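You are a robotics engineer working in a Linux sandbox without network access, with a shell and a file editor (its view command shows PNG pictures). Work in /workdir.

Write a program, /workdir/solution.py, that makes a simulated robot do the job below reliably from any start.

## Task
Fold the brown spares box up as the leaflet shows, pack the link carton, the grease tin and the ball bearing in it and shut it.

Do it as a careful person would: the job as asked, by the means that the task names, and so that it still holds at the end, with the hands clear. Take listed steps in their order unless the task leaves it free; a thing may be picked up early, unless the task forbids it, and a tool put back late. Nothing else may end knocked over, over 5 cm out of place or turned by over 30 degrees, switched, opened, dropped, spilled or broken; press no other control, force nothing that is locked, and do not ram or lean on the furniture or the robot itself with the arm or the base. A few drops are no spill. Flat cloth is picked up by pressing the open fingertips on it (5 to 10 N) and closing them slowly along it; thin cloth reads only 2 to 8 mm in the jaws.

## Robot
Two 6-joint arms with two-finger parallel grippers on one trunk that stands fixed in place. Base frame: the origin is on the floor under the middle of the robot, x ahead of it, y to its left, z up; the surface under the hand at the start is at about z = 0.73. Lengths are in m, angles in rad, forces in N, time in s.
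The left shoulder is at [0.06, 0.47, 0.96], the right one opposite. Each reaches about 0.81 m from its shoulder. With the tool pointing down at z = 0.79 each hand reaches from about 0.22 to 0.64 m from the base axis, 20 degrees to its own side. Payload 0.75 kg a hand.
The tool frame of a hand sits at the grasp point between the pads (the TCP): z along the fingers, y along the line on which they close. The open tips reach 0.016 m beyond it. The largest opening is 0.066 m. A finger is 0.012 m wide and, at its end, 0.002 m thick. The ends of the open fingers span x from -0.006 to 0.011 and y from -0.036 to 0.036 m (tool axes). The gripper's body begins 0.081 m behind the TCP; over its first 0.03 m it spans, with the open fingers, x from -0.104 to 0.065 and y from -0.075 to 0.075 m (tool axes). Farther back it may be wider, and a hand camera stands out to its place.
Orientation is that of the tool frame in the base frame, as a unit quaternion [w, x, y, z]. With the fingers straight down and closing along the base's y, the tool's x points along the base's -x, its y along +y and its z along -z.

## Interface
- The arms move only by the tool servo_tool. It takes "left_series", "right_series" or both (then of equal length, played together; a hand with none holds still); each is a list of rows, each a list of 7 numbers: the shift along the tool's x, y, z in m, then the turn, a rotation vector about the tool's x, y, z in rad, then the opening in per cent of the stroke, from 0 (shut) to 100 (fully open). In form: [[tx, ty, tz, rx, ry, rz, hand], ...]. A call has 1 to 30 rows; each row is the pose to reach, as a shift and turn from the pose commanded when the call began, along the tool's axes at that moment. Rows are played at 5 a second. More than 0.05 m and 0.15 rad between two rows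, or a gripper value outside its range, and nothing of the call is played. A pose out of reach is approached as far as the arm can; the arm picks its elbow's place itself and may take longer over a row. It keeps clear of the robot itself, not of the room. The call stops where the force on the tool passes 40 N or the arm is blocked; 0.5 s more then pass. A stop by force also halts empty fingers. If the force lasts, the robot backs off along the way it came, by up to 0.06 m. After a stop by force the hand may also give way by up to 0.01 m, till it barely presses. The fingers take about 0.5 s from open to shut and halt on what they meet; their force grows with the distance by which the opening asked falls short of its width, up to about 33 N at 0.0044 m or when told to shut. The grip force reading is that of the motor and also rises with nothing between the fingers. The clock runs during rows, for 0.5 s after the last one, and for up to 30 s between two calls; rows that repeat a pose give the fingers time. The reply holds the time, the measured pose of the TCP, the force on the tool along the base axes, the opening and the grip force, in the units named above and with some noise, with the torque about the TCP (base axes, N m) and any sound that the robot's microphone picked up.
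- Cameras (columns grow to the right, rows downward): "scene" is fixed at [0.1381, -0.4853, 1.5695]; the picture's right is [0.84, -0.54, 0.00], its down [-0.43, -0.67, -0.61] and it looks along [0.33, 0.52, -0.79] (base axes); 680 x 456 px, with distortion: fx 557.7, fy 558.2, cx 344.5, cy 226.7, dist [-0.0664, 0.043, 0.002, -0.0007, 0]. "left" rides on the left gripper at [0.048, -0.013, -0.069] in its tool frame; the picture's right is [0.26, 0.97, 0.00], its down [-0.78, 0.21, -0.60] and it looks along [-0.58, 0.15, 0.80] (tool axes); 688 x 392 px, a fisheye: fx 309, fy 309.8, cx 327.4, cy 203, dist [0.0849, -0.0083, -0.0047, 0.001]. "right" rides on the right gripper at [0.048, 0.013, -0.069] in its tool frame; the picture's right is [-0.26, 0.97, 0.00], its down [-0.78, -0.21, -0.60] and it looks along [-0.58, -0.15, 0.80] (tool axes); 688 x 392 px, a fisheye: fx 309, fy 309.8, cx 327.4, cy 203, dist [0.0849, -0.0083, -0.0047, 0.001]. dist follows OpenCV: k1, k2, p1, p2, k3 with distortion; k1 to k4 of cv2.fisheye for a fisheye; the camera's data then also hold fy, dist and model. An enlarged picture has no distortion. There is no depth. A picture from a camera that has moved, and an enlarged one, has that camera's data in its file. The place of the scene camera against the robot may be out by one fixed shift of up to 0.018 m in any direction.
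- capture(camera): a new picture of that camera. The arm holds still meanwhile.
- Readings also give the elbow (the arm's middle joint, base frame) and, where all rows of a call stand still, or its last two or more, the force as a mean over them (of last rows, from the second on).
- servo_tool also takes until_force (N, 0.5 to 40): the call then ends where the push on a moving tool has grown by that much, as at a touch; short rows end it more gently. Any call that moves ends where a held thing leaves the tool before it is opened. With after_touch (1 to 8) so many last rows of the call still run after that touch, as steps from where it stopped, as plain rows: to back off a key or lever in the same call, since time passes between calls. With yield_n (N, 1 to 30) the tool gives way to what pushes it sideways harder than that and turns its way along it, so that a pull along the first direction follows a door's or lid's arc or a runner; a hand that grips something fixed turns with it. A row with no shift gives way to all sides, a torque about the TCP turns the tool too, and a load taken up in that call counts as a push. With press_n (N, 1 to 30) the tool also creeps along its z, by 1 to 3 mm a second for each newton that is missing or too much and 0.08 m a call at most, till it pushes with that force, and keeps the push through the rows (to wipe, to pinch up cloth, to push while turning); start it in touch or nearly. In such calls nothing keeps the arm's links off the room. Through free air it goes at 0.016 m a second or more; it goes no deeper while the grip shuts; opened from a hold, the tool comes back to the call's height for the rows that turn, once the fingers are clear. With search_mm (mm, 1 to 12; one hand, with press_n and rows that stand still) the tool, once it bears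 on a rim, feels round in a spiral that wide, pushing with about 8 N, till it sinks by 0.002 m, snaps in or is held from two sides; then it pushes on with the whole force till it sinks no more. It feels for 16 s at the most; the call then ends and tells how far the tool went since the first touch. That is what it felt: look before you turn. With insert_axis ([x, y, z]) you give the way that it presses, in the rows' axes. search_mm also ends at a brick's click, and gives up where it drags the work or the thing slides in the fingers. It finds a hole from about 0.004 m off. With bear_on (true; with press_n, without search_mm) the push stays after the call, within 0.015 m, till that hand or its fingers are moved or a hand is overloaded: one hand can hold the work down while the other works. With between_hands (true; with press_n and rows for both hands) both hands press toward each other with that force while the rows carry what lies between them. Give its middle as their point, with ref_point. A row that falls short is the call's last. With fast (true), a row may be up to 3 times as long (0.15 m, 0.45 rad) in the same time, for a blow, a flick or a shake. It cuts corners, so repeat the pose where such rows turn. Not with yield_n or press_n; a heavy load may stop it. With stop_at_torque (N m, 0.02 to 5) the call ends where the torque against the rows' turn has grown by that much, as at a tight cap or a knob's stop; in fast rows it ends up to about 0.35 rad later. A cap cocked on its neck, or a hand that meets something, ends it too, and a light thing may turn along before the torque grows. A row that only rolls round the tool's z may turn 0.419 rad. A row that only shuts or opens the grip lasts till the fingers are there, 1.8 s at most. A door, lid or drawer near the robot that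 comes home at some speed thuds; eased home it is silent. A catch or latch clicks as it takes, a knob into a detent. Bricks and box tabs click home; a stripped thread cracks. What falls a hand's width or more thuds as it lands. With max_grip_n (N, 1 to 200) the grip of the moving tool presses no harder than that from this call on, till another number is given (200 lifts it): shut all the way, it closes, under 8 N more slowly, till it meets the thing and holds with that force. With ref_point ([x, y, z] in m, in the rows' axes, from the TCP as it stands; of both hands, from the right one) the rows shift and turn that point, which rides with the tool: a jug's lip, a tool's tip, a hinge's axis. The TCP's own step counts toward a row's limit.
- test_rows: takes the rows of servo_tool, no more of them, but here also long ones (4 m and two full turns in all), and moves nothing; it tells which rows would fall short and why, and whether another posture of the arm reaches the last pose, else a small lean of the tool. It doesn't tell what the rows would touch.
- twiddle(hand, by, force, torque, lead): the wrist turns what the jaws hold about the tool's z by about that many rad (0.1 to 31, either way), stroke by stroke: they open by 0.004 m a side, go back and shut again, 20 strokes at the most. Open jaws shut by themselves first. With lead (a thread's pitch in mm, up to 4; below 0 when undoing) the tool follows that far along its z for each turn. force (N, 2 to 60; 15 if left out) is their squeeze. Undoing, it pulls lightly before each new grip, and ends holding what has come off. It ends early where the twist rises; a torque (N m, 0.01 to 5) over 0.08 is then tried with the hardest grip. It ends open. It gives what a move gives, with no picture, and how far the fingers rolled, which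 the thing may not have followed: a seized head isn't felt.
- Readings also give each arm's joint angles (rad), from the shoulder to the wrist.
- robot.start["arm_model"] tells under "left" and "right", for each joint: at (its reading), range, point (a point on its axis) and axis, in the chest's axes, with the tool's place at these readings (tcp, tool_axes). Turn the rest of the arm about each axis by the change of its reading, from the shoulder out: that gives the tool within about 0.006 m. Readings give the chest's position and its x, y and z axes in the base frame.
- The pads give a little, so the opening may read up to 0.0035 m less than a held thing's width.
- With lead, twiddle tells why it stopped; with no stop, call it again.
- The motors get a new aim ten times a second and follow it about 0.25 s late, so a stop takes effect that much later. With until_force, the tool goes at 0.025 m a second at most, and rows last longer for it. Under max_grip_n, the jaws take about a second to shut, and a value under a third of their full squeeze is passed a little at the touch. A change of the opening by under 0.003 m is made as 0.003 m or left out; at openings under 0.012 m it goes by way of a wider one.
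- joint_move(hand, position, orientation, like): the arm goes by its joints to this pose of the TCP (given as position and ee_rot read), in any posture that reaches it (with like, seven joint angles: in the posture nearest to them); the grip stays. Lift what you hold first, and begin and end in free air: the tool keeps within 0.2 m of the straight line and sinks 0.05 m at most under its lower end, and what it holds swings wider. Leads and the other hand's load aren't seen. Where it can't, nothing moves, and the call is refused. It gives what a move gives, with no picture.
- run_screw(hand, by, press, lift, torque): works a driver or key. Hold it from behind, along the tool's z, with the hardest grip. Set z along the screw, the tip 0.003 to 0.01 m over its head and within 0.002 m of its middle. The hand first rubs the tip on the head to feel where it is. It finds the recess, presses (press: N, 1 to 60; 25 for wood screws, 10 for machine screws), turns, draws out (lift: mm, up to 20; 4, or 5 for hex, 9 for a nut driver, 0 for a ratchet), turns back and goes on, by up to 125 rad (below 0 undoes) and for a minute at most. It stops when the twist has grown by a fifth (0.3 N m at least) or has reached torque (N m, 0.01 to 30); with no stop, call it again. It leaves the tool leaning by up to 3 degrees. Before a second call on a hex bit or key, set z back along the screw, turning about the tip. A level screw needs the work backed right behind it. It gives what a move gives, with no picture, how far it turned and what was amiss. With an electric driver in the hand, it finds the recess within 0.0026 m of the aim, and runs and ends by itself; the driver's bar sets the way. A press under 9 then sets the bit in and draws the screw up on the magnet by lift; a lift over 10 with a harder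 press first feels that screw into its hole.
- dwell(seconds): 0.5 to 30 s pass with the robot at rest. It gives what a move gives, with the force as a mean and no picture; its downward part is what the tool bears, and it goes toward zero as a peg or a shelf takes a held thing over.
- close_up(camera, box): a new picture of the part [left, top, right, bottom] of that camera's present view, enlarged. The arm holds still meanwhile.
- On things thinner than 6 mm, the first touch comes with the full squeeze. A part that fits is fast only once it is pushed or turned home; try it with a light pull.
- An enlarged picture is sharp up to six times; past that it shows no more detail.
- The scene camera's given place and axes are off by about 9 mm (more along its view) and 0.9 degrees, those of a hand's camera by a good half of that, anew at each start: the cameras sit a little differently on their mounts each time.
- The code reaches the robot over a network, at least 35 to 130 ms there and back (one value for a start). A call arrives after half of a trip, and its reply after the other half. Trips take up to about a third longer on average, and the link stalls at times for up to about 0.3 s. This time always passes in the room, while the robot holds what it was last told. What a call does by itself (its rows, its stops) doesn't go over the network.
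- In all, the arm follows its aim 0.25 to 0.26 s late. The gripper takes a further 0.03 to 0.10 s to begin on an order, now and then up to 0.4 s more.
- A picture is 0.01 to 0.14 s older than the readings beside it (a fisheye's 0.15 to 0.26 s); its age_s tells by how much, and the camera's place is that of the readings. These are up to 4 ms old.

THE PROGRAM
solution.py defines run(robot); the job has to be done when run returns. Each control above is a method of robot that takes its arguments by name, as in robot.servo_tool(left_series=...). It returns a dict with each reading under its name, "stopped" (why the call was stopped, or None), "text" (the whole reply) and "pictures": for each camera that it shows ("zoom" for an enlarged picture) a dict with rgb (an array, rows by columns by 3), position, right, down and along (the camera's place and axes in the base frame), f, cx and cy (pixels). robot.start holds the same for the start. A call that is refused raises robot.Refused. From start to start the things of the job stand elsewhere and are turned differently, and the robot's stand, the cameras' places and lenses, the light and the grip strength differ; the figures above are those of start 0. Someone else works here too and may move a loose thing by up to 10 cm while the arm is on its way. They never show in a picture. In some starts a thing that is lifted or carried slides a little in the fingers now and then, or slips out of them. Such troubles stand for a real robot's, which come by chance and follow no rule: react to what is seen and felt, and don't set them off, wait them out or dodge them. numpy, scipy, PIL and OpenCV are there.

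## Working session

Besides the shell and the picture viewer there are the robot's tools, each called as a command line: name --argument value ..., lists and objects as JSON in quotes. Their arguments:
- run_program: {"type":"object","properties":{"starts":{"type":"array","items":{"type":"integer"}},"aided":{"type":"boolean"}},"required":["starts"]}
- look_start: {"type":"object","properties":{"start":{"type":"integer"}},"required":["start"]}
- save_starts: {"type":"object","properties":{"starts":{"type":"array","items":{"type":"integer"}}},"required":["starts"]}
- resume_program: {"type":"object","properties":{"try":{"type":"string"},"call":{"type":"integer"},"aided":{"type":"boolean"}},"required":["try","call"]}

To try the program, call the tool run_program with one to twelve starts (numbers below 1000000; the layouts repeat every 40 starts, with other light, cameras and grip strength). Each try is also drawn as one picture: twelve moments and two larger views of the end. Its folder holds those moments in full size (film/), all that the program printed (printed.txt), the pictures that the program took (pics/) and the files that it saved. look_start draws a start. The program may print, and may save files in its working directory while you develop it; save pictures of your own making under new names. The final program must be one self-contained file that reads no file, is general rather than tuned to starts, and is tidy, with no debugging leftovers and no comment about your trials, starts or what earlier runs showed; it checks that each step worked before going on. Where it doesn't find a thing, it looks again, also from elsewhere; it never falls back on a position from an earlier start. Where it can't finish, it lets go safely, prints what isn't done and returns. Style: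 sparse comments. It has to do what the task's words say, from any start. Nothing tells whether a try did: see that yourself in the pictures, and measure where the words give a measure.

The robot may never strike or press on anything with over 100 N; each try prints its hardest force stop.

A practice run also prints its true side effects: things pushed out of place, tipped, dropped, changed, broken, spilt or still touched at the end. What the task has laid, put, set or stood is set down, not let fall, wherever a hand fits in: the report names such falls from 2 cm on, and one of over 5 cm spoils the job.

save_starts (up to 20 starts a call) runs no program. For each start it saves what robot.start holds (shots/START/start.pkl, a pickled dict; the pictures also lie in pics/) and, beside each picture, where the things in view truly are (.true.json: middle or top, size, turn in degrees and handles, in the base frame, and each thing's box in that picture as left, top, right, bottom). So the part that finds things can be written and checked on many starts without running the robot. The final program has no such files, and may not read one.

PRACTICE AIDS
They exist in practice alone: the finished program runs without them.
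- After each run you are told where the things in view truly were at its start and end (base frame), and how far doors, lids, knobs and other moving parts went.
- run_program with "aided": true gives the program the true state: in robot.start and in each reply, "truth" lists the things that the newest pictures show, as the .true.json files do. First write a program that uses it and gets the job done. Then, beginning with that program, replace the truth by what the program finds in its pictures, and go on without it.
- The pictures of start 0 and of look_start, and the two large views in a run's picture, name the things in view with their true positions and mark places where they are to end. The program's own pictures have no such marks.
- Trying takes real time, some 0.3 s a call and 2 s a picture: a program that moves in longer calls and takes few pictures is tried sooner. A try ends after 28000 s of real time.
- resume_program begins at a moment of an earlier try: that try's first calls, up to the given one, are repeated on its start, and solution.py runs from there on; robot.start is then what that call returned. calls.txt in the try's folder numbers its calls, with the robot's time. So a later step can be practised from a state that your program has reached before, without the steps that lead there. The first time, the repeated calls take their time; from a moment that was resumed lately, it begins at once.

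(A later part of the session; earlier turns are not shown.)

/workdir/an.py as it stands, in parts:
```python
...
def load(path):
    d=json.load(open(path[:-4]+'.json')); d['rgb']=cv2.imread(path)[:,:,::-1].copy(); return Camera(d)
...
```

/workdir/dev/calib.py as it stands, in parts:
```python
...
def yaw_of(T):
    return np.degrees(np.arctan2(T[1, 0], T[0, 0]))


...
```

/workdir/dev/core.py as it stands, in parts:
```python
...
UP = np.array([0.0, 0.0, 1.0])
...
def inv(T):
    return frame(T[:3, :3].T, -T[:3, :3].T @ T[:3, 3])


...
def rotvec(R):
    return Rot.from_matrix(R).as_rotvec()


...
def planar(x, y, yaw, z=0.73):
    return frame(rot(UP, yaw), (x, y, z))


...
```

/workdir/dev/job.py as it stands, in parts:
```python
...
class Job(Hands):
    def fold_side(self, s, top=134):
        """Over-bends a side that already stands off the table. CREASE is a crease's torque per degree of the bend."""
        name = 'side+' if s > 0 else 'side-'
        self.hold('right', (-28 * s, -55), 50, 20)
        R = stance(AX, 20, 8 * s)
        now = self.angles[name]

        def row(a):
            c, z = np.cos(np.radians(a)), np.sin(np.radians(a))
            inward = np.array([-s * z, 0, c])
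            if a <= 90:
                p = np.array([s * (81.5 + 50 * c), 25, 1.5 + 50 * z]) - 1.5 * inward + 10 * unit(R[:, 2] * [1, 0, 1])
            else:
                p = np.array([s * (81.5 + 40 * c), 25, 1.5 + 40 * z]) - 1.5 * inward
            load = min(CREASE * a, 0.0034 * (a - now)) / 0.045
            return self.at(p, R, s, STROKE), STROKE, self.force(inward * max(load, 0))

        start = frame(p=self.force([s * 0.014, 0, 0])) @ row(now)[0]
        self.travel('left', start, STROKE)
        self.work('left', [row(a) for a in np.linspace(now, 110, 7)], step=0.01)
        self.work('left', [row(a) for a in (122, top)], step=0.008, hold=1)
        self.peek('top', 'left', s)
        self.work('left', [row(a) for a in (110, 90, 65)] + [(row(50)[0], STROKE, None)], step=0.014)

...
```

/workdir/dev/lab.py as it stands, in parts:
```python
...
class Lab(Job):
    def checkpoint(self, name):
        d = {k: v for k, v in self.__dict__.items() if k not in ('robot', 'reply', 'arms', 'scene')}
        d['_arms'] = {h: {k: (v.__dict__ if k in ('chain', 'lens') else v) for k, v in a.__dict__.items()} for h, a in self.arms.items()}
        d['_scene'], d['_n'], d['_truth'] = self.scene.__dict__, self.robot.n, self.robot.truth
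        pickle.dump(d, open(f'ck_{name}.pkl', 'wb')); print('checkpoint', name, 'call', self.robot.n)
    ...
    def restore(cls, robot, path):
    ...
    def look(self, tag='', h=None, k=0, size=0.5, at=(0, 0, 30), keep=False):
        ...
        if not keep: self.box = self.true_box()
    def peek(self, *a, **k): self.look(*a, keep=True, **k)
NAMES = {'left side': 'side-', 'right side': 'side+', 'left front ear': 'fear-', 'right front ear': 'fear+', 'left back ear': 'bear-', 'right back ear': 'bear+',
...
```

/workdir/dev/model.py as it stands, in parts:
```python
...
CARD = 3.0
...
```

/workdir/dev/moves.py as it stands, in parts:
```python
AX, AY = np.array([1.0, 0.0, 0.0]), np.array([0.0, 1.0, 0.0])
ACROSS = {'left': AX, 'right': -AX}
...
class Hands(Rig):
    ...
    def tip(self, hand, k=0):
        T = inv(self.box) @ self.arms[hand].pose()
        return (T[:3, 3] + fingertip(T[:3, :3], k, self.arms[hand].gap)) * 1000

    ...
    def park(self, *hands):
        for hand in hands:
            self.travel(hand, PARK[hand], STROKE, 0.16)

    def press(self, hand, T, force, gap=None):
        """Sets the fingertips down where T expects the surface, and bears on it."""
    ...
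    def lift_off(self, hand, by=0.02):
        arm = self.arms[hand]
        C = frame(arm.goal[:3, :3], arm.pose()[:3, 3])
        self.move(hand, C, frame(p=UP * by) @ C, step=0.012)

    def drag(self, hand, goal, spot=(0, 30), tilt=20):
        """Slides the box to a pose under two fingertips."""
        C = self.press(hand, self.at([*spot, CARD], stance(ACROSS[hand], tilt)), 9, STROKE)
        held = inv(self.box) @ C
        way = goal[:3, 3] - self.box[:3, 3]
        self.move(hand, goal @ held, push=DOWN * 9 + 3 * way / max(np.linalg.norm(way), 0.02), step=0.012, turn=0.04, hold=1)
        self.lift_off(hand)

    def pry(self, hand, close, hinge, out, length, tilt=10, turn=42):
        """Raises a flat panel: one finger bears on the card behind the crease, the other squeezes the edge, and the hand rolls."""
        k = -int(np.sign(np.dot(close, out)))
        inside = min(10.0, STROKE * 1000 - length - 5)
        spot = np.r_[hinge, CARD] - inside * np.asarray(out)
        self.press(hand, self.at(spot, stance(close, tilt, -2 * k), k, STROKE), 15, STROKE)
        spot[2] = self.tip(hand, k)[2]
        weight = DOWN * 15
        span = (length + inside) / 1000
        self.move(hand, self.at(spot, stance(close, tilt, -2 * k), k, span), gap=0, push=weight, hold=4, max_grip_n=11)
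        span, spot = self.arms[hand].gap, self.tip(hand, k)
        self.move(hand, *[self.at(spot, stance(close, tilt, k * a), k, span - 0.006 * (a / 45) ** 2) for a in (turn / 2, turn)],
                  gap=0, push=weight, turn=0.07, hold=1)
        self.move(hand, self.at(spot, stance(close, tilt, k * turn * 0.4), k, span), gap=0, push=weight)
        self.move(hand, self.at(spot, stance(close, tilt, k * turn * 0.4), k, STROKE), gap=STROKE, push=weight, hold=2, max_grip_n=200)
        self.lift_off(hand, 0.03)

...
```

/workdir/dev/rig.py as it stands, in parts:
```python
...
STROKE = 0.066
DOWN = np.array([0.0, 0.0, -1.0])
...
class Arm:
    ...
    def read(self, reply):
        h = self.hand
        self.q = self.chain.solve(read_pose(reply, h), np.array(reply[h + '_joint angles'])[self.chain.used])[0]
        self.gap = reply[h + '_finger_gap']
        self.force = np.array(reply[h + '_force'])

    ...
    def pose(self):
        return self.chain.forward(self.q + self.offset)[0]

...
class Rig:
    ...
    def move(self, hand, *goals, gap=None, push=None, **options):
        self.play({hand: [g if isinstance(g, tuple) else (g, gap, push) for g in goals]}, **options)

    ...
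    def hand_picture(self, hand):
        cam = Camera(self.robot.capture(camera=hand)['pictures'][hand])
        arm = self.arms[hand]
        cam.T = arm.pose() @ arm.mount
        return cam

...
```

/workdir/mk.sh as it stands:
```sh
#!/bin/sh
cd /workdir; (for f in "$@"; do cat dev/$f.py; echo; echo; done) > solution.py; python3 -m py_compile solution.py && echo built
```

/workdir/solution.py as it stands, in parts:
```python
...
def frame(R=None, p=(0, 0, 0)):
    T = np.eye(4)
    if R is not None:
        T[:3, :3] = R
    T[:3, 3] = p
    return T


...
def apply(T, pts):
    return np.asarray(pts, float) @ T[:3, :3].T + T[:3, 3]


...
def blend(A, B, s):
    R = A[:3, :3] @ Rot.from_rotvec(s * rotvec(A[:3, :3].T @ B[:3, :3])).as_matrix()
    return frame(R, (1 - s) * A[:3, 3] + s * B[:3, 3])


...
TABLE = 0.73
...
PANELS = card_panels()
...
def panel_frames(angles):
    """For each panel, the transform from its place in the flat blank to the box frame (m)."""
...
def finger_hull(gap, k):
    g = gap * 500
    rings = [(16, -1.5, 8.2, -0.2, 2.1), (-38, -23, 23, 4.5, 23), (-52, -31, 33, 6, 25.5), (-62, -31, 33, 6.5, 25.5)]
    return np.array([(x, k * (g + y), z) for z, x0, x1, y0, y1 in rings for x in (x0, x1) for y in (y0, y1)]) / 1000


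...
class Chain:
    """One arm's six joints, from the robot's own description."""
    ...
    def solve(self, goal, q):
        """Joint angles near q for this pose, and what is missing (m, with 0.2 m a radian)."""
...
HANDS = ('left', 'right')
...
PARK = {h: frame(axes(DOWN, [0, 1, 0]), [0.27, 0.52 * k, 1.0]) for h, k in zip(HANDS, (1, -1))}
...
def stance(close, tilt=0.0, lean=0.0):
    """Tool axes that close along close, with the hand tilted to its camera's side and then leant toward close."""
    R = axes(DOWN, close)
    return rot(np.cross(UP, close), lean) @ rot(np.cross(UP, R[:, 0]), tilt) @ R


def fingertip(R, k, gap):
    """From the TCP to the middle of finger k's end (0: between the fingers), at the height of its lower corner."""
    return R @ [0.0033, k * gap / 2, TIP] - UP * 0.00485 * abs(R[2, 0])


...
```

```bash
cd /workdir && cat dev/vision.py; cat mont.py; cat kt.py
```

```text
MOUNT = {h: frame(Rot.from_matrix([[0.2565 * k, -0.7755, -0.5769], [0.9665, 0.2059 * k, 0.1529 * k],
                                   [0.0, -0.5968, 0.8024]]).as_matrix(), (0.0477, -0.0126 * k, -0.0697))
         for h, k in (('left', 1), ('right', -1))}
EDGES = edge_samples()


def chroma(rgb):
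    im = cv2.blur(rgb, (3, 3)).astype(np.float32) + 2
    return np.log(im[..., 0] / im[..., 1]), np.log(im[..., 2] / im[..., 1]), im.mean(2)


def card_mask(rgb):
    """Pixels of the card's colour, and of the table's."""
    a, b, v = chroma(rgb)
    seed = (a > 0.1) & (a < 0.45) & (a - b > 0.38) & (a - b < 0.9) & (v > 50)
    if seed.sum() < 50:
        return seed, a < -0.06
    a0, b0, v0 = np.median(a[seed]), np.median(b[seed]), np.median(v[seed])
    card = (np.hypot((a - a0) * 1.3, b - b0) < 0.14) & (v > 0.3 * v0)
    return card, (a < a0 - 0.25) & (b < b0 + 0.3) & (v > 0.25 * v0)


def sample(img, uv):
    uv = uv.astype(np.float32)
    flat = uv.reshape(-1, uv.shape[-2], 2)
    out = cv2.remap(img, flat[..., 0], flat[..., 1], cv2.INTER_LINEAR, borderMode=cv2.BORDER_REPLICATE)
    return out.reshape(uv.shape[:-1] + img.shape[2:])


def in_picture(cam, uv, margin=3):
    h, w = cam.rgb.shape[:2]
    ok = (uv[..., 0] > margin) & (uv[..., 1] > margin) & (uv[..., 0] < w - 1 - margin) & (uv[..., 1] < h - 1 - margin)
    if cam.model == 'fisheye':
        ok &= np.linalg.norm((uv - cam.c) / cam.f, axis=-1) < 1.12
    return ok


def steepest(profiles, steps):
    """Place and size of the steepest fall of each profile."""
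    g = -np.gradient(profiles, axis=1) / (steps[1] - steps[0])
    j = np.clip(g.argmax(1), 1, len(steps) - 2)
    i = np.arange(len(j))
    lo, mid, hi = g[i, j - 1], g[i, j], g[i, j + 1]
    d = np.clip(0.5 * (lo - hi) / np.minimum(lo - 2 * mid + hi, -1e-6), -1, 1)
    return steps[j] + d * (steps[1] - steps[0]), mid * ((j > 1) & (j < len(steps) - 2))


def gauss_newton(residual, x, prior, scale, rounds=4, centre=None):
    """Robust least squares; prior holds the standard deviation of each parameter about centre."""
    x = np.array(x, float)
    prior = np.asarray(prior, float)
    centre = np.zeros(len(x)) if centre is None else centre
    for _ in range(rounds):
        r = residual(x)
        J = np.column_stack([(residual(x + d) - r) / d.sum() for d in np.diag(np.minimum(prior, 0.1) * 1e-3)])
        w = 1 / (1 + (r / scale) ** 2) / scale**2
        H = J.T @ (J * w[:, None]) + np.diag(prior**-2.0)
        x -= np.linalg.solve(H, J.T @ (w * r) + (x - centre) / prior**2)
    return x, np.linalg.inv(H)


def nudge(x):
    return frame(Rot.from_rotvec(x[3:6]).as_matrix(), x[:3])


def fit_mount(cam, hand, gap):
    """The hand camera's pose in the tool frame, from the outline of the fingertips against the card."""
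    A, B, S = [], [], []
    for k in (-1, 1):
        g = gap * 500
        a, b, c = np.array([[8.2, g + 2.1, 16], [8.2, g - 0.15, 16], [-1.5, g - 0.15, 16]])
        for p, q in ((a + 40 * np.array([0.213, 0.394, -1]), a), (b, c), (c, c + 40 * np.array([-0.349, 0.093, -1]))):
            for t in np.linspace(0.15, 0.85, 9):
                A.append((p + (q - p) * t) * [1, k, 1] / 1000)
                B.append((q - p) * [1, k, 1] / 1e5)
                S.append(k)
    A, B, S = np.array(A), np.array(B), np.array(S)
    grey = cv2.GaussianBlur(np.sqrt(cam.rgb.astype(np.float32).mean(2)), (0, 0), 0.7)

    def outline(x):
        E = inv(MOUNT[hand] @ nudge(x))
        u = cam.pixels(apply(E, A))
        t = cam.pixels(apply(E, A + B)) - u
        t /= np.linalg.norm(t, axis=1)[:, None]
        return u, np.column_stack([-t[:, 1], t[:, 0]]) * S[:, None]

    def contrast(x):
        u, n = outline(x)
        v = sample(grey, u[:, None] + np.array([-4.0, 4.0])[None, :, None] * n[:, None])
        return np.clip(v[:, 1] - v[:, 0], -2, 3).sum()

    grid = np.arange(-0.012, 0.0121, 0.0015)
    x = max((np.array([a, b, c, 0, 0, 0]) for a in grid for b in grid for c in grid[::3]), key=contrast)
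    for reach in (8, 5, 3, 3):
        u, n = outline(x)
        steps = np.linspace(-reach, reach, 4 * reach + 1)
        at, size = steepest(-sample(grey, u[:, None] + steps[None, :, None] * n[:, None]) ** 2, steps)
        seen, ok = u + at[:, None] * n, size > 6
        x, _ = gauss_newton(lambda x: ((seen - outline(x)[0]) * n).sum(1) * ok, x, [0.005] * 3 + [0.007] * 3, reach / 6)
    miss = np.abs(((seen - outline(x)[0]) * n).sum(1))
    return MOUNT[hand] @ nudge(x), np.mean(ok & (miss < 0.7))


def search_blank(cam, centre, reach, yaws):
    """Coarse place (x, y, yaw) of the flat blank in a picture, and the share of it that matches."""
    cell = 0.004
    card, table = card_mask(cam.rgb)
    n = int((reach + 0.38) / cell)
    gy, gx = np.meshgrid(np.arange(-n, n + 1) * cell + centre[1], np.arange(-n, n + 1) * cell + centre[0])
    local = apply(inv(cam.T), np.stack([gx, gy, np.full_like(gx, TABLE + 0.003)], -1))
    uv = cam.pixels(local)
    seen = in_picture(cam, uv) & (local[..., 2] > 0.02)
    top = sample(card.astype(np.float32) - table, uv) * seen
    m = int(0.38 / cell)
    best = (-1e9,)
    for yaw in yaws:
        shape = np.zeros((2 * m + 1, 2 * m + 1), np.uint8)
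        for p in PANELS.values():
            q = np.array(p[3]) / 1000 @ rot(UP, yaw)[:2, :2].T / cell + m
            cv2.fillPoly(shape, [np.round(q[:, ::-1] * 8).astype(np.int32)], 1, shift=3)
        ring = cv2.dilate(shape, np.ones((11, 11), np.uint8)) - shape
        score = cv2.matchTemplate(top, shape.astype(np.float32) - ring, cv2.TM_CCORR)
        i, j = np.unravel_index(score.argmax(), score.shape)
        if score[i, j] > best[0]:
            best = (score[i, j], gx[i + m, 0], gy[0, j + m], yaw, score[i, j] / (shape.sum() + ring.sum()))
    return best[1:4], best[4]


def finger_shadow(cam, mount, gap):
    """The pixels of a hand camera that its own fingers hide."""
    mask = np.zeros(cam.rgb.shape[:2], np.uint8)
    for k in (-1, 1):
        V = finger_hull(gap, k)
        t = np.linspace(0, 1, 8)[:, None, None, None]
        P = (V[:, None] * t + V[None] * (1 - t)).reshape(-1, 3)
        uv = cam.pixels(apply(inv(mount), P))
        cv2.fillConvexPoly(mask, cv2.convexHull(uv.astype(np.int32)), 1)
    return cv2.dilate(mask, np.ones((9, 9), np.uint8)) > 0


def finger_hull(gap, k):
    g = gap * 500
    rings = [(16, -1.5, 8.2, -0.2, 2.1), (-38, -23, 23, 4.5, 23), (-52, -31, 33, 6, 25.5), (-62, -31, 33, 6.5, 25.5)]
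    return np.array([(x, k * (g + y), z) for z, x0, x1, y0, y1 in rings for x in (x0, x1) for y in (y0, y1)]) / 1000


def edge_points(angles, eye):
    """The cut edges in the box frame, on the face that is turned to the eye: points, outward normals, tangents."""
    names, xy, nxy, _ = EDGES
    F = panel_frames(angles)
    P, N, D = np.zeros((3, len(names), 3))
    for name, T in F.items():
        k = names == name
        mid = apply(T, np.column_stack([xy[k], np.full(k.sum(), CARD / 2)]) / 1000)
        facing = np.sign((eye - mid) @ T[:3, 2])[:, None]
        P[k] = mid + facing * T[:3, 2] * CARD / 2000
        N[k] = nxy[k] @ T[:3, :2].T
        D[k] = np.cross(N[k], T[:3, 2])
    return P, N, D


def fit_flat(cam, T, hidden=None, reaches=(14, 8, 5, 3, 2), prior=(0.03, 0.1)):
    """Refines T, the flat blank's pose in the camera's axes. Gives the pose, its covariance and the edge points that agree."""
    card, _ = card_mask(cam.rgb)
    card = cv2.blur(card.astype(np.float32), (3, 3))
    red = cv2.GaussianBlur(cam.rgb[..., 0].astype(np.float32), (0, 0), 0.7)
    P, N, D = edge_points({}, inv(T)[:3, 3])
    slot = EDGES[3]
    x = np.zeros(6)
    for reach in reaches:
        Tx = T @ nudge(x)
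        u = cam.pixels(apply(Tx, P))
        t = cam.pixels(apply(Tx, P + D * 1e-4)) - u
        t /= np.linalg.norm(t, axis=1)[:, None]
        n = np.column_stack([-t[:, 1], t[:, 0]])
        scale = ((cam.pixels(apply(Tx, P + N * 1e-3)) - u) * n).sum(1)
        n *= np.sign(scale)[:, None]
        px = np.maximum(np.abs(scale) * reach, 3.0)
        steps = np.linspace(-1, 1, 41)
        uv = u[:, None] + steps[None, :, None] * (n * px[:, None])[:, None]
        inside = sample(card, uv)
        at, size = steepest(inside if reach > 5 else sample(red, uv), steps)
        ok = in_picture(cam, uv).all(1) & (apply(Tx, P)[:, 2] > 0.02) & (inside[:, :3].mean(1) > 0.5) & (size > 0)
        ok &= np.where(slot, reach <= 3, inside[:, -3:].mean(1) < 0.5)
        if hidden is not None:
            ok &= sample(hidden.astype(np.float32), uv).max(1) < 0.5
        if ok.sum() < 12:
            return Tx, None, 0
        seen = (u + n * (at * px)[:, None])[ok]

        def miss(x):
            return ((seen - cam.pixels(apply(T @ nudge(x), P[ok]))) * n[ok]).sum(1)

        x, cov = gauss_newton(miss, x, [prior[0]] * 3 + [prior[1]] * 3, max(0.6, np.median(px[ok]) / 6))
    cam.marks = (seen, np.abs(miss(x)))
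    return T @ nudge(x), cov, int(np.sum(np.abs(miss(x)) < 1.0))
import sys,cv2,numpy as np,glob
def montage(files,cols=3,w=680,out='pics/m.png'):
    ims=[]
    for f in files:
        i=cv2.imread(f) if isinstance(f,str) else f
        i=cv2.resize(i,(w,int(i.shape[0]*w/i.shape[1])),interpolation=cv2.INTER_AREA)
        if isinstance(f,str): cv2.putText(i,f.split('/')[-1][:-4],(4,16),0,0.5,(0,255,255),1)
        ims.append(i)
    rows=[]
    for r in range(0,len(ims),cols):
        row=ims[r:r+cols]; h=max(i.shape[0] for i in row)
        row=[np.pad(i,((0,h-i.shape[0]),(0,0),(0,0))) for i in row]
        row+= [np.zeros((h,w,3),np.uint8)]*(cols-len(row))
        rows.append(np.hstack(row))
    cv2.imwrite(out,np.vstack(rows))
if __name__=='__main__':
    run=sorted(glob.glob(f'runs/*{sys.argv[1]}_start*'))[-1] if sys.argv[1]!='-' else sorted(glob.glob('runs/*'))[-1]
    fs=sorted(f for f in glob.glob(run+'/pics/*.png') if not f.split('/')[-1].startswith('000'))
    sel=sys.argv[2] if len(sys.argv)>2 else ':'
    cols=int(sys.argv[3]) if len(sys.argv)>3 else 3
    w=int(sys.argv[4]) if len(sys.argv)>4 else 600
    if len(sys.argv)>5: fs=[f for f in fs if sys.argv[5] in f.split('/')[-1]]
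    fs=eval(f'fs[{sel}]') if ':' in sel else [fs[int(i)] for i in sel.split(',')]
    montage(fs,cols,w)
import pickle,numpy as np,sys
from solution import *
np.set_printoptions(suppress=True,linewidth=200,precision=2)
st=pickle.load(open('shots/12/start.pkl','rb'))
C={h:Chain(st,h) for h in HANDS}
Q0={h:C[h].solve(PARK[h],np.array(st[h+'_joint angles'])[C[h].used])[0] for h in HANDS}
def ik(h,T):
    q=Q0[h]
    for s in np.linspace(0,1,12): q,m=C[h].solve(blend(PARK[h],T,s),q)
    return q,round(m,4)
def tool(box,p,z,y,k=0,gap=0.0):
    R=axes(z,y); return box@frame(R,np.array(p,float)/1000-R@[0.0033,k*gap/2,TIP])
if __name__=='__main__':
    box=planar(0.429,0.032,-1)
    for t in (30,40,50):
      for z in (100,3):
        t_=np.radians(t); print(t,z,ik('right',tool(box,[30,-10,z],[0,np.sin(t_),-np.cos(t_)],[-1,0,0])))
```

```bash
cd /workdir && cat runs/024_start12/printed.txt; ls runs/024_start12 runs/024_start12/pics runs/024_start12/film; cat runs/024_start12/calls.txt | tail -60
```

```text
dragged  |  | off [  3. -15.] -3 
inner  | top=7 | off [-1.  7.] 0 
near  | side-=20 top=7 | off [ 5. -2.] -1 
far  | side-=20 top=7 | off [5. 0.] 1 
checkpoint pried call 83
Traceback (most recent call last):
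  File "solution.py", line 905, in run
    g.fold_side(s); g.lift_off('left', 0.06); g.lift_off('right'); g.look('side')
    ~~~~~~~~~~~^^^
  File "solution.py", line 815, in fold_side
    self.travel('left', start, STROKE)
    ~~~~~~~~~~~^^^^^^^^^^^^^^^^^^^^^^^
  File "solution.py", line 734, in travel
    self.move(hand, (up, None, None), (over, gap, None), (T, gap, None), step=0.03, free=True)
    ~~~~~~~~~^^^^^^^^^^^^^^^^^^^^^^^^^^^^^^^^^^^^^^^^^^^^^^^^^^^^^^^^^^^^^^^^^^^^^^^^^^^^^^^^^
  File "solution.py", line 543, in move
    self.play({hand: [g if isinstance(g, tuple) else (g, gap, push) for g in goals]}, **options)
    ~~~~~~~~~^^^^^^^^^^^^^^^^^^^^^^^^^^^^^^^^^^^^^^^^^^^^^^^^^^^^^^^^^^^^^^^^^^^^^^^^^^^^^^^^^^^
  File "solution.py", line 537, in play
    raise Trouble(reply['stopped'])
<run_path>.Trouble: stopped in row 4 (left hand): the arm was blocked; the commanded pose is now the measured one
runs/024_start12:
calls.txt
ck_pried.pkl
film
film.png
pics
printed.txt
solution.py

runs/024_start12/film:
00_62s.png
01_68s.png
02_76s.png
03_82s.png
04_89s.png
05_94s.png
06_108s.png
07_114s.png
08_120s.png
09_129s.png
10_140s.png
11_147s.png

runs/024_start12/pics:
050_zoom.json
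050_zoom.png
061_zoom.json
061_zoom.png
076_zoom.json
076_zoom.png
091_zoom.json
091_zoom.png
104_zoom.json
104_zoom.png
31 49.3 s capture
32 52.7 s servo_tool
33 52.8 s capture
34 55.2 s servo_tool
35 55.2 s capture
36 57.3 s servo_tool
37 57.3 s capture
38 61.5 s servo_tool
39 63.4 s close_up
40 68.2 s servo_tool
41 69.0 s servo_tool
42 69.7 s servo_tool
43 70.5 s servo_tool
44 71.6 s servo_tool
45 72.8 s servo_tool
46 75.7 s servo_tool
47 77.1 s servo_tool
48 77.1 s close_up
49 82.1 s servo_tool
50 82.9 s servo_tool
51 83.6 s servo_tool
52 84.5 s servo_tool
53 85.6 s servo_tool
54 87.0 s servo_tool
55 88.5 s servo_tool
56 91.8 s servo_tool
57 94.0 s servo_tool
58 95.2 s servo_tool
59 96.9 s servo_tool
60 97.0 s close_up
61 102.0 s servo_tool
62 102.8 s servo_tool
63 103.5 s servo_tool
64 104.3 s servo_tool
65 105.4 s servo_tool
66 106.8 s servo_tool
67 108.3 s servo_tool
68 111.6 s servo_tool
69 113.2 s servo_tool
70 114.3 s servo_tool
71 116.3 s servo_tool
72 116.3 s close_up
73 119.5 s servo_tool
74 120.4 s servo_tool
75 121.3 s servo_tool
76 122.5 s servo_tool
77 123.9 s servo_tool
78 125.4 s servo_tool
79 129.5 s servo_tool
80 131.2 s servo_tool
81 132.3 s servo_tool
82 134.3 s servo_tool
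83 134.3 s close_up
84 140.3 s servo_tool
85 141.1 s servo_tool
86 142.0 s servo_tool
87 142.8 s servo_tool
88 143.9 s servo_tool
89 145.7 s servo_tool
90 147.0 s servo_tool
```

View /workdir/start0/pics/000_scene.png

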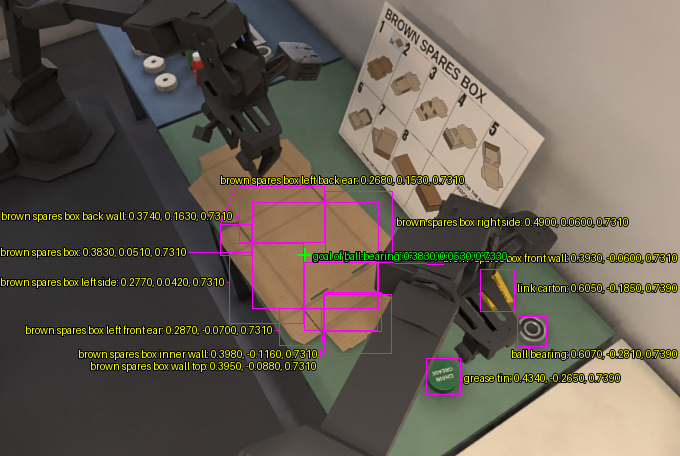

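View /workdir/runs/024_start12/film.png

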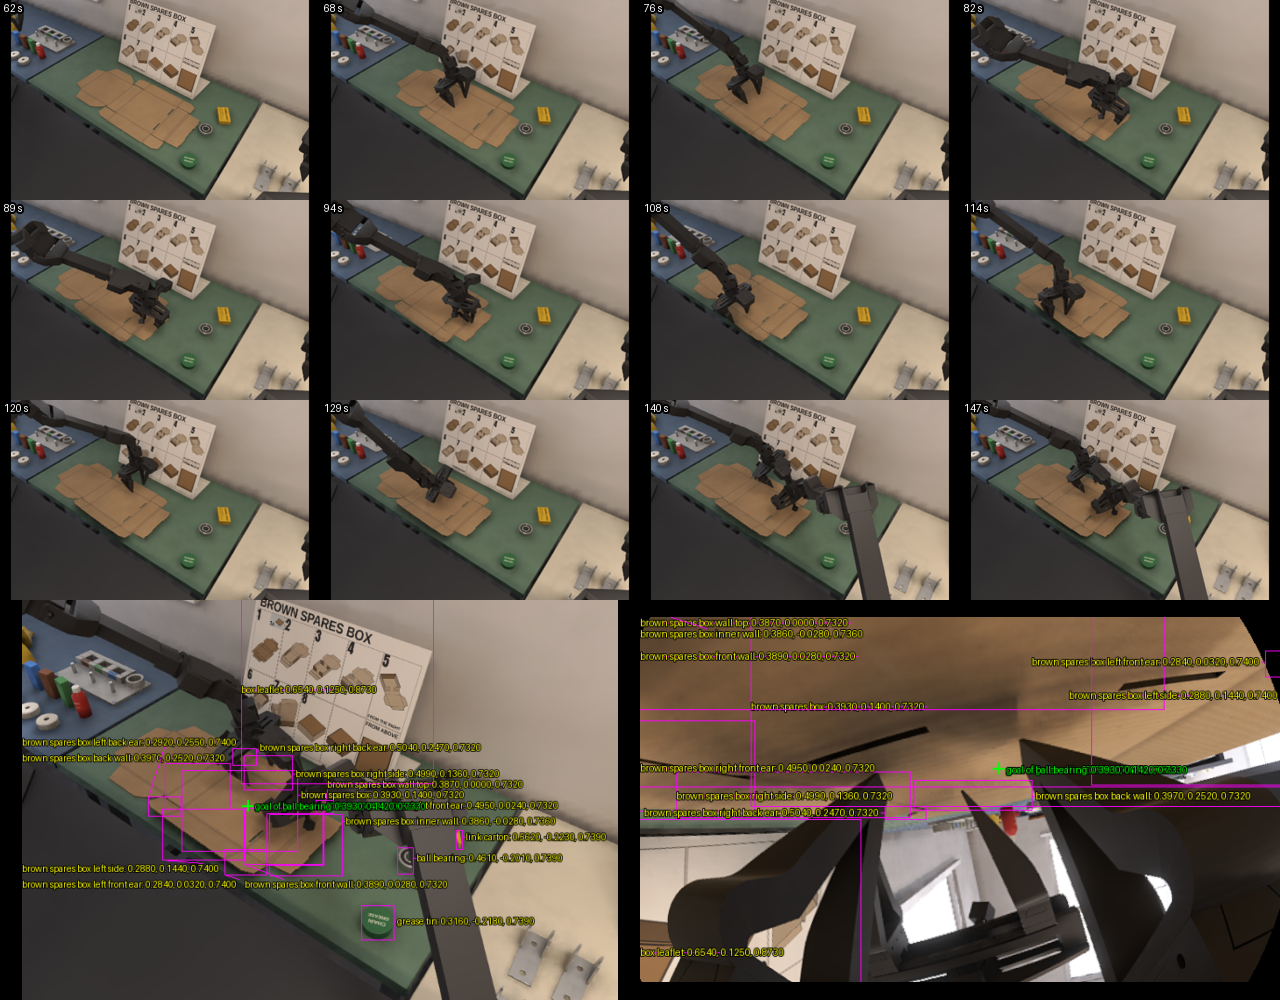

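```bash
cd /workdir && python3 - <<'E'
s=open('dev/lab.py').read()
s=s.replace("    def peek(self,","""    trace = ''
    def play(self, paths, **kw):
        try: super().play(paths, **kw)
        finally:
            for h in paths:
                if h[0] in self.trace and not kw.get('free'):
                    a = self.arms[h]; R = (inv(self.box) @ a.pose())[:3, :3]; e = np.degrees(rotvec(a.goal[:3, :3].T @ a.pose()[:3, :3]))
                    f = lambda v: ','.join(f'{x:.1f}' for x in v)
                    print(f"   {self.robot.n}{h[0]} {f(self.tip(h, -1))} / {f(self.tip(h, 1))} g{a.gap * 1000:.1f} F{','.join(f'{x:.0f}' for x in a.force)} d{','.join(f'{x:.0f}' for x in (a.pose() - a.goal)[:3, 3] * 1000)} r{f(e)}")
    def peek(self,""")
open('dev/lab.py','w').write(s)
s=open('dev/moves.py').read()
s=s.replace("        span, spot = self.arms[hand].gap, self.tip(hand, k)\n","        span, spot = self.arms[hand].gap, self.tip(hand, k)\n        self.hand_picture(hand)\n")
open('dev/moves.py','w').write(s)
E
cat > dev/e17.py <<'E'
def run(robot):
    g = Lab.restore(robot, '/workdir/runs/015_start12/ck_cal.pkl')
    g.drag('left', planar(0.39, 0.165, 0)); g.box = planar(0.39, 0.15, 0); g.look('dragged')
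    g.checkpoint('dragged')
    g.trace = 'l'
    g.pry('left', AX, (81.5, 0), AX, 50.1); g.look('far')
    g.pry('left', AX, (-81.5, 0), -AX, 50.1); g.look('near')
E
./mk.sh core model vision kin rig calib moves job lab e17
```

```text
built
```

resume_program --try "015_start12" --call 39 --aided true

```text
start 12: the program ran to its end; ended at 109 s after 31 calls; force stops 0; side effects: none; picture: runs/025_start12/film.png
truly, at the start (base frame, m): brown spares box middle [0.421, 0.032, 0.731], turned -1.0 degrees; link carton middle [0.562, -0.223, 0.739], turned -148.0 degrees; brown spares box inside top [0.421, 0.034, 0.733], turned -1.0 degrees; grease tin middle [0.316, -0.218, 0.739], turned 109.0 degrees; ball bearing middle [0.461, -0.201, 0.739], turned -28.0 degrees; brown spares box left side middle [0.314, 0.034, 0.731], turned to 0.0 degrees (shut 90.0, open 0.0); brown spares box left back ear middle [0.316, 0.145, 0.731], turned to 0.0 degrees (shut 90.0, open 0.0); brown spares box back wall middle [0.423, 0.144, 0.731], turned to -0.0 degrees (shut 90.0, open 0.0); wheel fork middle [0.404, -0.439, 0.751], turned -88.0 degrees; brown spares box left front ear middle [0.312, -0.078, 0.731], turned to -0.0 degrees (shut 90.0, open 0.0); brown spares box left lid wing middle [0.329, 0.255, 0.731], turned to 0.0 degrees (shut 90.0, open 0.0); brown spares box inner wall middle [0.417, -0.136, 0.731], turned to 0.0 degrees (shut 90.0, open 0.0); brown spares box front wall middle [0.418, -0.08, 0.731], turned to -0.0 degrees (shut 90.0, open 0.0); brown spares box lid middle [0.425, 0.25, 0.731], turned to 0.0 degrees (shut 90.0, open 0.0); wheel fork middle [0.274, -0.437, 0.751], turned -92.0 degrees; wheel fork middle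 [0.404, -0.509, 0.751], turned -93.0 degrees
truly, at the end (base frame, m): brown spares box middle [0.397, 0.148, 0.732], turned -2.0 degrees; link carton middle [0.562, -0.223, 0.739], turned -148.0 degrees; brown spares box inside top [0.397, 0.149, 0.733], turned -2.0 degrees; grease tin middle [0.316, -0.218, 0.739], turned 109.0 degrees; ball bearing middle [0.461, -0.201, 0.739], turned -28.0 degrees; brown spares box left side middle [0.292, 0.151, 0.74], turned to 19.5 degrees (shut 90.0, open 0.0); brown spares box left back ear middle [0.296, 0.263, 0.74], turned to 0.0 degrees (shut 90.0, open 0.0); brown spares box left front ear middle [0.288, 0.039, 0.74], turned to 0.0 degrees (shut 90.0, open 0.0); brown spares box back wall middle [0.401, 0.259, 0.732], turned to 0.0 degrees (shut 90.0, open 0.0); brown spares box front wall middle [0.393, 0.036, 0.732], turned to 0.1 degrees (shut 90.0, open 0.0); brown spares box wall top middle [0.392, 0.008, 0.732], turned to -0.0 degrees (shut 90.0, open 0.0); brown spares box inner wall middle [0.391, -0.02, 0.732], turned to -0.0 degrees (shut 90.0, open 0.0); brown spares box right side middle [0.504, 0.144, 0.732], turned to 1.6 degrees (shut 90.0, open 0.0); brown spares box left lid wing middle [0.308, 0.373, 0.732], turned to 0.0 degrees (shut 90.0, open 0.0); brown spares box lid middle [0.405, 0.366, 0.732], turned to -0.0 degrees (shut 90.0, open 0.0); brown spares box right back ear middle [0.507, 0.255, 0.732], turned to 0.0 degrees (shut 90.0, open 0.0)
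truly, parts that move: brown spares box left side turns from 90 (shut) to 0 (open) degrees: 0 at the start, 0 to 49.3 on the way, 19.5 at the end; brown spares box left back ear turns from 90 (shut) to 0 (open) degrees: 0 at the start, 0 to 0 on the way, 0 at the end; brown spares box back wall turns from 90 (shut) to 0 (open) degrees: -0 at the start, -0 to 0.1 on the way, 0 at the end; brown spares box left front ear turns from 90 (shut) to 0 (open) degrees: -0 at the start, -0 to -0 on the way, 0 at the end; brown spares box left lid wing turns from 90 (shut) to 0 (open) degrees: 0 at the start, 0 to 0 on the way, 0 at the end; brown spares box inner wall turns from 90 (shut) to 0 (open) degrees: 0 at the start, 0 to 0 on the way, -0 at the end; brown spares box front wall turns from 90 (shut) to 0 (open) degrees: -0 at the start, -0 to 0.1 on the way, 0.1 at the end; brown spares box lid turns from 90 (shut) to 0 (open) degrees: 0 at the start, 0 to 0 on the way, -0 at the end
dragged  |  | off [ 4. -2.] -3 
checkpoint dragged call 48
   51l 72.1,-0.6,3.7 / 138.0,-0.8,1.5 g65.9 F-6,4,6 d0,-1,3 r-0.1,-0.0,0.1
   52l 72.1,-0.4,4.0 / 137.6,-0.0,1.6 g65.5 F3,0,20 d-0,0,0 r0.1,-0.1,-0.4
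   53l 72.5,-0.5,3.8 / 132.5,-0.2,1.8 g60.1 F1,0,21 d1,-0,-0 r-0.1,-0.1,-0.2
   55l 76.0,-0.1,4.2 / 86.3,-0.3,12.9 g13.4 F-1,-0,8 d-11,1,-13 r1.8,0.4,0.7
   56l 91.8,0.0,3.7 / 91.8,0.0,3.7 g0.0 F-8,4,18 d-9,1,-9 r1.4,0.9,0.8
   57l 79.9,2.9,4.0 / 141.7,3.5,23.1 g64.7 F4,-1,14 d7,3,0 r-0.5,0.1,-0.5
   58l 76.2,5.1,24.2 / 139.7,4.9,41.8 g65.9 F0,-0,-2 d-2,2,-11 r1.3,0.7,0.0
far  | side+=2 | off [7. 2.] 1 
   62l -136.1,-1.6,0.6 / -70.4,-1.6,3.2 g65.7 F-2,2,7 d1,-2,2 r-0.2,-0.5,0.1
   63l -136.1,-1.0,0.7 / -70.3,-1.1,3.3 g65.9 F-1,-0,20 d0,0,0 r-0.3,-0.1,0.2
   64l -131.1,-0.1,1.1 / -71.4,-0.8,3.5 g59.8 F-1,-2,16 d0,-0,0 r-0.2,0.0,0.8
   66l -113.7,-0.8,38.9 / -76.9,-1.2,5.0 g50.0 F-7,3,20 d-4,-0,0 r0.7,0.6,0.3
   67l -127.8,-0.5,18.1 / -83.6,-1.0,4.2 g46.4 F-2,0,19 d-6,0,-1 r0.8,0.6,0.6
   68l -138.8,-1.6,22.8 / -77.8,-2.2,3.6 g64.0 F-3,-0,26 d-5,-1,0 r0.8,0.6,0.5
   69l -144.1,0.7,46.6 / -81.3,1.0,26.5 g65.9 F-0,0,-0 d-4,3,-7 r0.9,0.9,-0.4
near  | side+=2 side-=20 | off [ 4. -2.] 0
```

```bash
cd /workdir && cat > cm.py <<'E'
"""Offline clearance model of the two grippers (dev only)."""
import pickle, numpy as np
from scipy.spatial import ConvexHull, cKDTree
from solution import *
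np.set_printoptions(suppress=True, linewidth=200, precision=2)
def cube(x, y, z): return np.array([(a, b, c) for a in x for b in y for c in z]) / 1000
def parts(h, gap):
    k = -1 if h == 'left' else 1
    return dict(fa=finger_hull(gap, -1), fb=finger_hull(gap, 1), bar=cube((-30, 30), (-75, 75), (-80, -112)), motor=cube((-35, 35), (-35, 35), (-110, -225)),
                dummy=cube((-106, -30), (-24, 24), (-95, -145)), cam=cube((30, 66), (13 * k - 20, 13 * k + 20), (-62, -105)))
rng = np.random.default_rng(0)
def surf(V, n=900):
    H = ConvexHull(V); tri = V[H.simplices]; a = np.linalg.norm(np.cross(tri[:, 1] - tri[:, 0], tri[:, 2] - tri[:, 0]), axis=1)
    t = tri[rng.choice(len(tri), n, p=a / a.sum())]; w = rng.dirichlet([0.6] * 3, n)
    return np.vstack([(t * w[..., None]).sum(1), V])
def dist(A, B):
    d = cKDTree(surf(A)).query(surf(B))[0].min()
    e = ConvexHull(A).equations; inside = (surf(B) @ e[:, :3].T + e[:, 3]).max(1).min()
    return inside if inside < 0 else d
def clear(L, gl, Rr, gr):
    out = sorted((round(dist(apply(L, a), apply(Rr, b)) * 1000), n, m) for n, a in parts('left', gl).items() for m, b in parts('right', gr).items())
    return out[:2]
def card(h, T, gap, box, angles, skip=()):
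    F = panel_frames(angles); out = []
    for name, p in PANELS.items():
        if name in skip: continue
        V = apply(box @ F[name], np.array([(x, y, z) for x, y in p[3] for z in (0, 3)]) / 1000)
        out += [(round(dist(apply(T, a), V) * 1000), n, name) for n, a in parts(h, gap).items()]
    return sorted(out)[:4]
def low(h, T, gap): return sorted((round((apply(T, a)[:, 2].min() - TABLE) * 1000), n) for n, a in parts(h, gap).items() if n[0] != 'f')[:2]
st = pickle.load(open('shots/12/start.pkl', 'rb'))
C = {h: Chain(st, h) for h in HANDS}
Q0 = {h: C[h].solve(PARK[h], np.array(st[h + '_joint angles'])[C[h].used])[0] for h in HANDS}
def ik(h, T):
    q = Q0[h]
    for s in np.linspace(0, 1, 12): q, m = C[h].solve(blend(PARK[h], T, s), q)
    return q.round(2).tolist(), round(m, 4), round(np.linalg.norm(apply(T, [0, 0, -0.2]) - C[h].shoulder), 3)
def at(box, p, R, k=0, gap=0.0): return box @ frame(R, np.asarray(p, float) / 1000 - fingertip(R, k, gap))
E
cat > /tmp/a.py <<'E'
import sys; sys.path.insert(0,'/workdir')
from cm import *
box=planar(0.39,0.14,0)
for s in (-1,1):
  H=at(box,(-10*s,-55,3),stance(-AX,50)); print('hold',ik('right',H),low('right',H,.066), card('right',H,.066,box,{'side+' if s>0 else 'side-':135},('base',)))
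  for Y,t in ((25,20),(10,25),(0,30),(0,35)):
    R=stance(AX,t,8*s)
    print(s,Y,t,[ (clear(at(box,(s*x,Y,z),R,s,.066),.066,H,.066)[0]) for x,z in ((130,8),(83,42),(54,31))], ik('left',at(box,(s*54,Y,31),R,s,.066)))
E
python3 /tmp/a.py
```

```text
hold ([0.86, 1.02, 1.24, 1.31, 0.55, -1.78], np.float64(0.0), np.float64(0.525)) [(9, 'cam'), (48, 'bar')] [(-2, 'fb', 'fear-'), (5, 'fb', 'side-'), (6, 'cam', 'inner'), (10, 'fa', 'front')]
-1 25 20 [(82, 'fb', 'fb'), (53, 'dummy', 'dummy'), (36, 'dummy', 'dummy')] ([0.7, 0.44, 2.04, 0.51, 0.37, -1.35], np.float64(0.0), np.float64(0.366))
-1 10 25 [(70, 'fb', 'fb'), (56, 'dummy', 'dummy'), (37, 'dummy', 'dummy')] ([0.69, 0.46, 2.05, 0.79, 0.35, -1.62], np.float64(0.0), np.float64(0.365))
-1 0 30 [(62, 'fb', 'fb'), (60, 'dummy', 'dummy'), (42, 'dummy', 'dummy')] ([0.67, 0.47, 2.06, 1.1, 0.36, -1.94], np.float64(0.0), np.float64(0.361))
-1 0 35 [(62, 'fb', 'fb'), (64, 'fb', 'fb'), (55, 'dummy', 'dummy')] ([0.63, 0.48, 2.09, 1.39, 0.41, -2.26], np.float64(0.0001), np.float64(0.353))
hold ([0.89, 0.98, 1.32, 1.4, 0.51, -1.86], np.float64(0.0), np.float64(0.512)) [(9, 'cam'), (48, 'bar')] [(-2, 'fa', 'fear+'), (5, 'fa', 'side+'), (6, 'cam', 'inner'), (10, 'fa', 'front')]
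1 25 20 [(82, 'fa', 'fa'), (53, 'dummy', 'dummy'), (36, 'dummy', 'dummy')] ([0.55, 0.62, 1.68, 0.51, 0.83, -1.34], np.float64(0.0), np.float64(0.446))
1 10 25 [(70, 'fa', 'fa'), (56, 'dummy', 'dummy'), (37, 'dummy', 'dummy')] ([0.55, 0.63, 1.69, 0.63, 0.8, -1.44], np.float64(0.0), np.float64(0.444))
1 0 30 [(62, 'fa', 'fa'), (60, 'dummy', 'dummy'), (42, 'dummy', 'dummy')] ([0.54, 0.64, 1.71, 0.77, 0.78, -1.56], np.float64(0.0), np.float64(0.44))
1 0 35 [(62, 'fa', 'fa'), (64, 'fa', 'fa'), (55, 'dummy', 'dummy')] ([0.51, 0.64, 1.76, 0.92, 0.77, -1.71], np.float64(0.0001), np.float64(0.431))
```

```bash
cd /workdir && python3 - <<'E'
s=open('dev/moves.py').read()
i=s.index("    def pry(")
s=s[:i]+'''    def pry(self, hand, close, hinge, out, length, tilt=10, turn=44):
        """Raises a flat panel: one finger bears on the card behind the crease, the other squeezes the edge, and the hand rolls."""
        k = -int(np.sign(np.dot(close, out)))
        inside = min(10.0, STROKE * 1000 - length - 5)
        spot = np.r_[hinge, CARD] - inside * np.asarray(out)

        def pose(lean, span=STROKE, rise=0.0):
            return self.at(spot + UP * rise, stance(close, tilt, k * lean), k, span)

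        self.press(hand, pose(-5.5, rise=3.3), 6, STROKE)
        table = self.tip(hand, -k)[2]
        self.move(hand, pose(0.5), push=DOWN * 6, hold=1)
        spot[2] = self.tip(hand, k)[2]
        level = np.clip(np.degrees((table - spot[2]) / 66), -5, 0) + 0.1
        self.move(hand, pose(level), push=DOWN * 16, hold=1)
        self.move(hand, pose(level, (length + inside) / 1000), gap=0, push=DOWN * 16, hold=4, max_grip_n=10)
        span, spot = self.arms[hand].gap, self.tip(hand, k)
        self.move(hand, *[pose(a, span - 0.006 * (a / 45) ** 2) for a in (turn / 2, turn)], gap=0, push=DOWN * 15, turn=0.09, hold=1)
        spot = self.tip(hand, k)
        self.move(hand, pose(turn), gap=STROKE, push=DOWN * 6, hold=1, max_grip_n=200)
        self.lift_off(hand, 0.03)

    def hold(self, hand, spot, tilt, force=20, gap=STROKE):
        self.press(hand, self.at([*spot, CARD], stance(ACROSS[hand], tilt)), force, gap)
        self.holder = (hand, force, inv(self.arms[hand].pose()) @ self.box)

    def work(self, hand, rows, **options):
        """Moves one hand through rows of (pose, opening, push) while the holding hand bears against the push."""
        other, force, held = self.holder
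        stay = self.arms[other].goal
        self.play({hand: rows, other: [(stay, None, DOWN * force - (0 if f is None else f * [0.7, 0.7, 0])) for _, _, f in rows]}, **options)
        B = self.arms[other].pose() @ held
        self.box = planar(*B[:2, 3], yaw_of(B))
'''
open('dev/moves.py','w').write(s)
s=open('dev/job.py').read()
s=s.replace("self.hold('right', (-28 * s, -55), 50, 20)","self.hold('right', (-18 * s, -50), 42)").replace("stance(AX, 20, 8 * s)","stance(AX, 22, 8 * s)").replace("c), 25, 1.5","c), 20, 1.5")
open('dev/job.py','w').write(s)
E
cat > dev/e17.py <<'E'
def run(robot):
    g = Lab.restore(robot, '/workdir/runs/025_start12/ck_dragged.pkl')
    g.trace = 'l'
    g.pry('left', AY, (0, -136.6), -AY, 53.4, 12, 54); g.look('inner')
    g.pry('left', AX, (81.5, 0), AX, 50.1); g.look('far')
    g.trace = ''
    g.pry('left', AX, (-81.5, 0), -AX, 50.1); g.park('left'); g.look('near')
    g.checkpoint('pried')
    for s in (-1, 1):
        g.trace = 'lr' if s<0 else ''
        g.fold_side(s); g.trace=''; g.park('left'); g.lift_off('right'); g.look('side')
    g.checkpoint('sides')
E
./mk.sh core model vision kin rig calib moves job lab e17
```

```text
built
```

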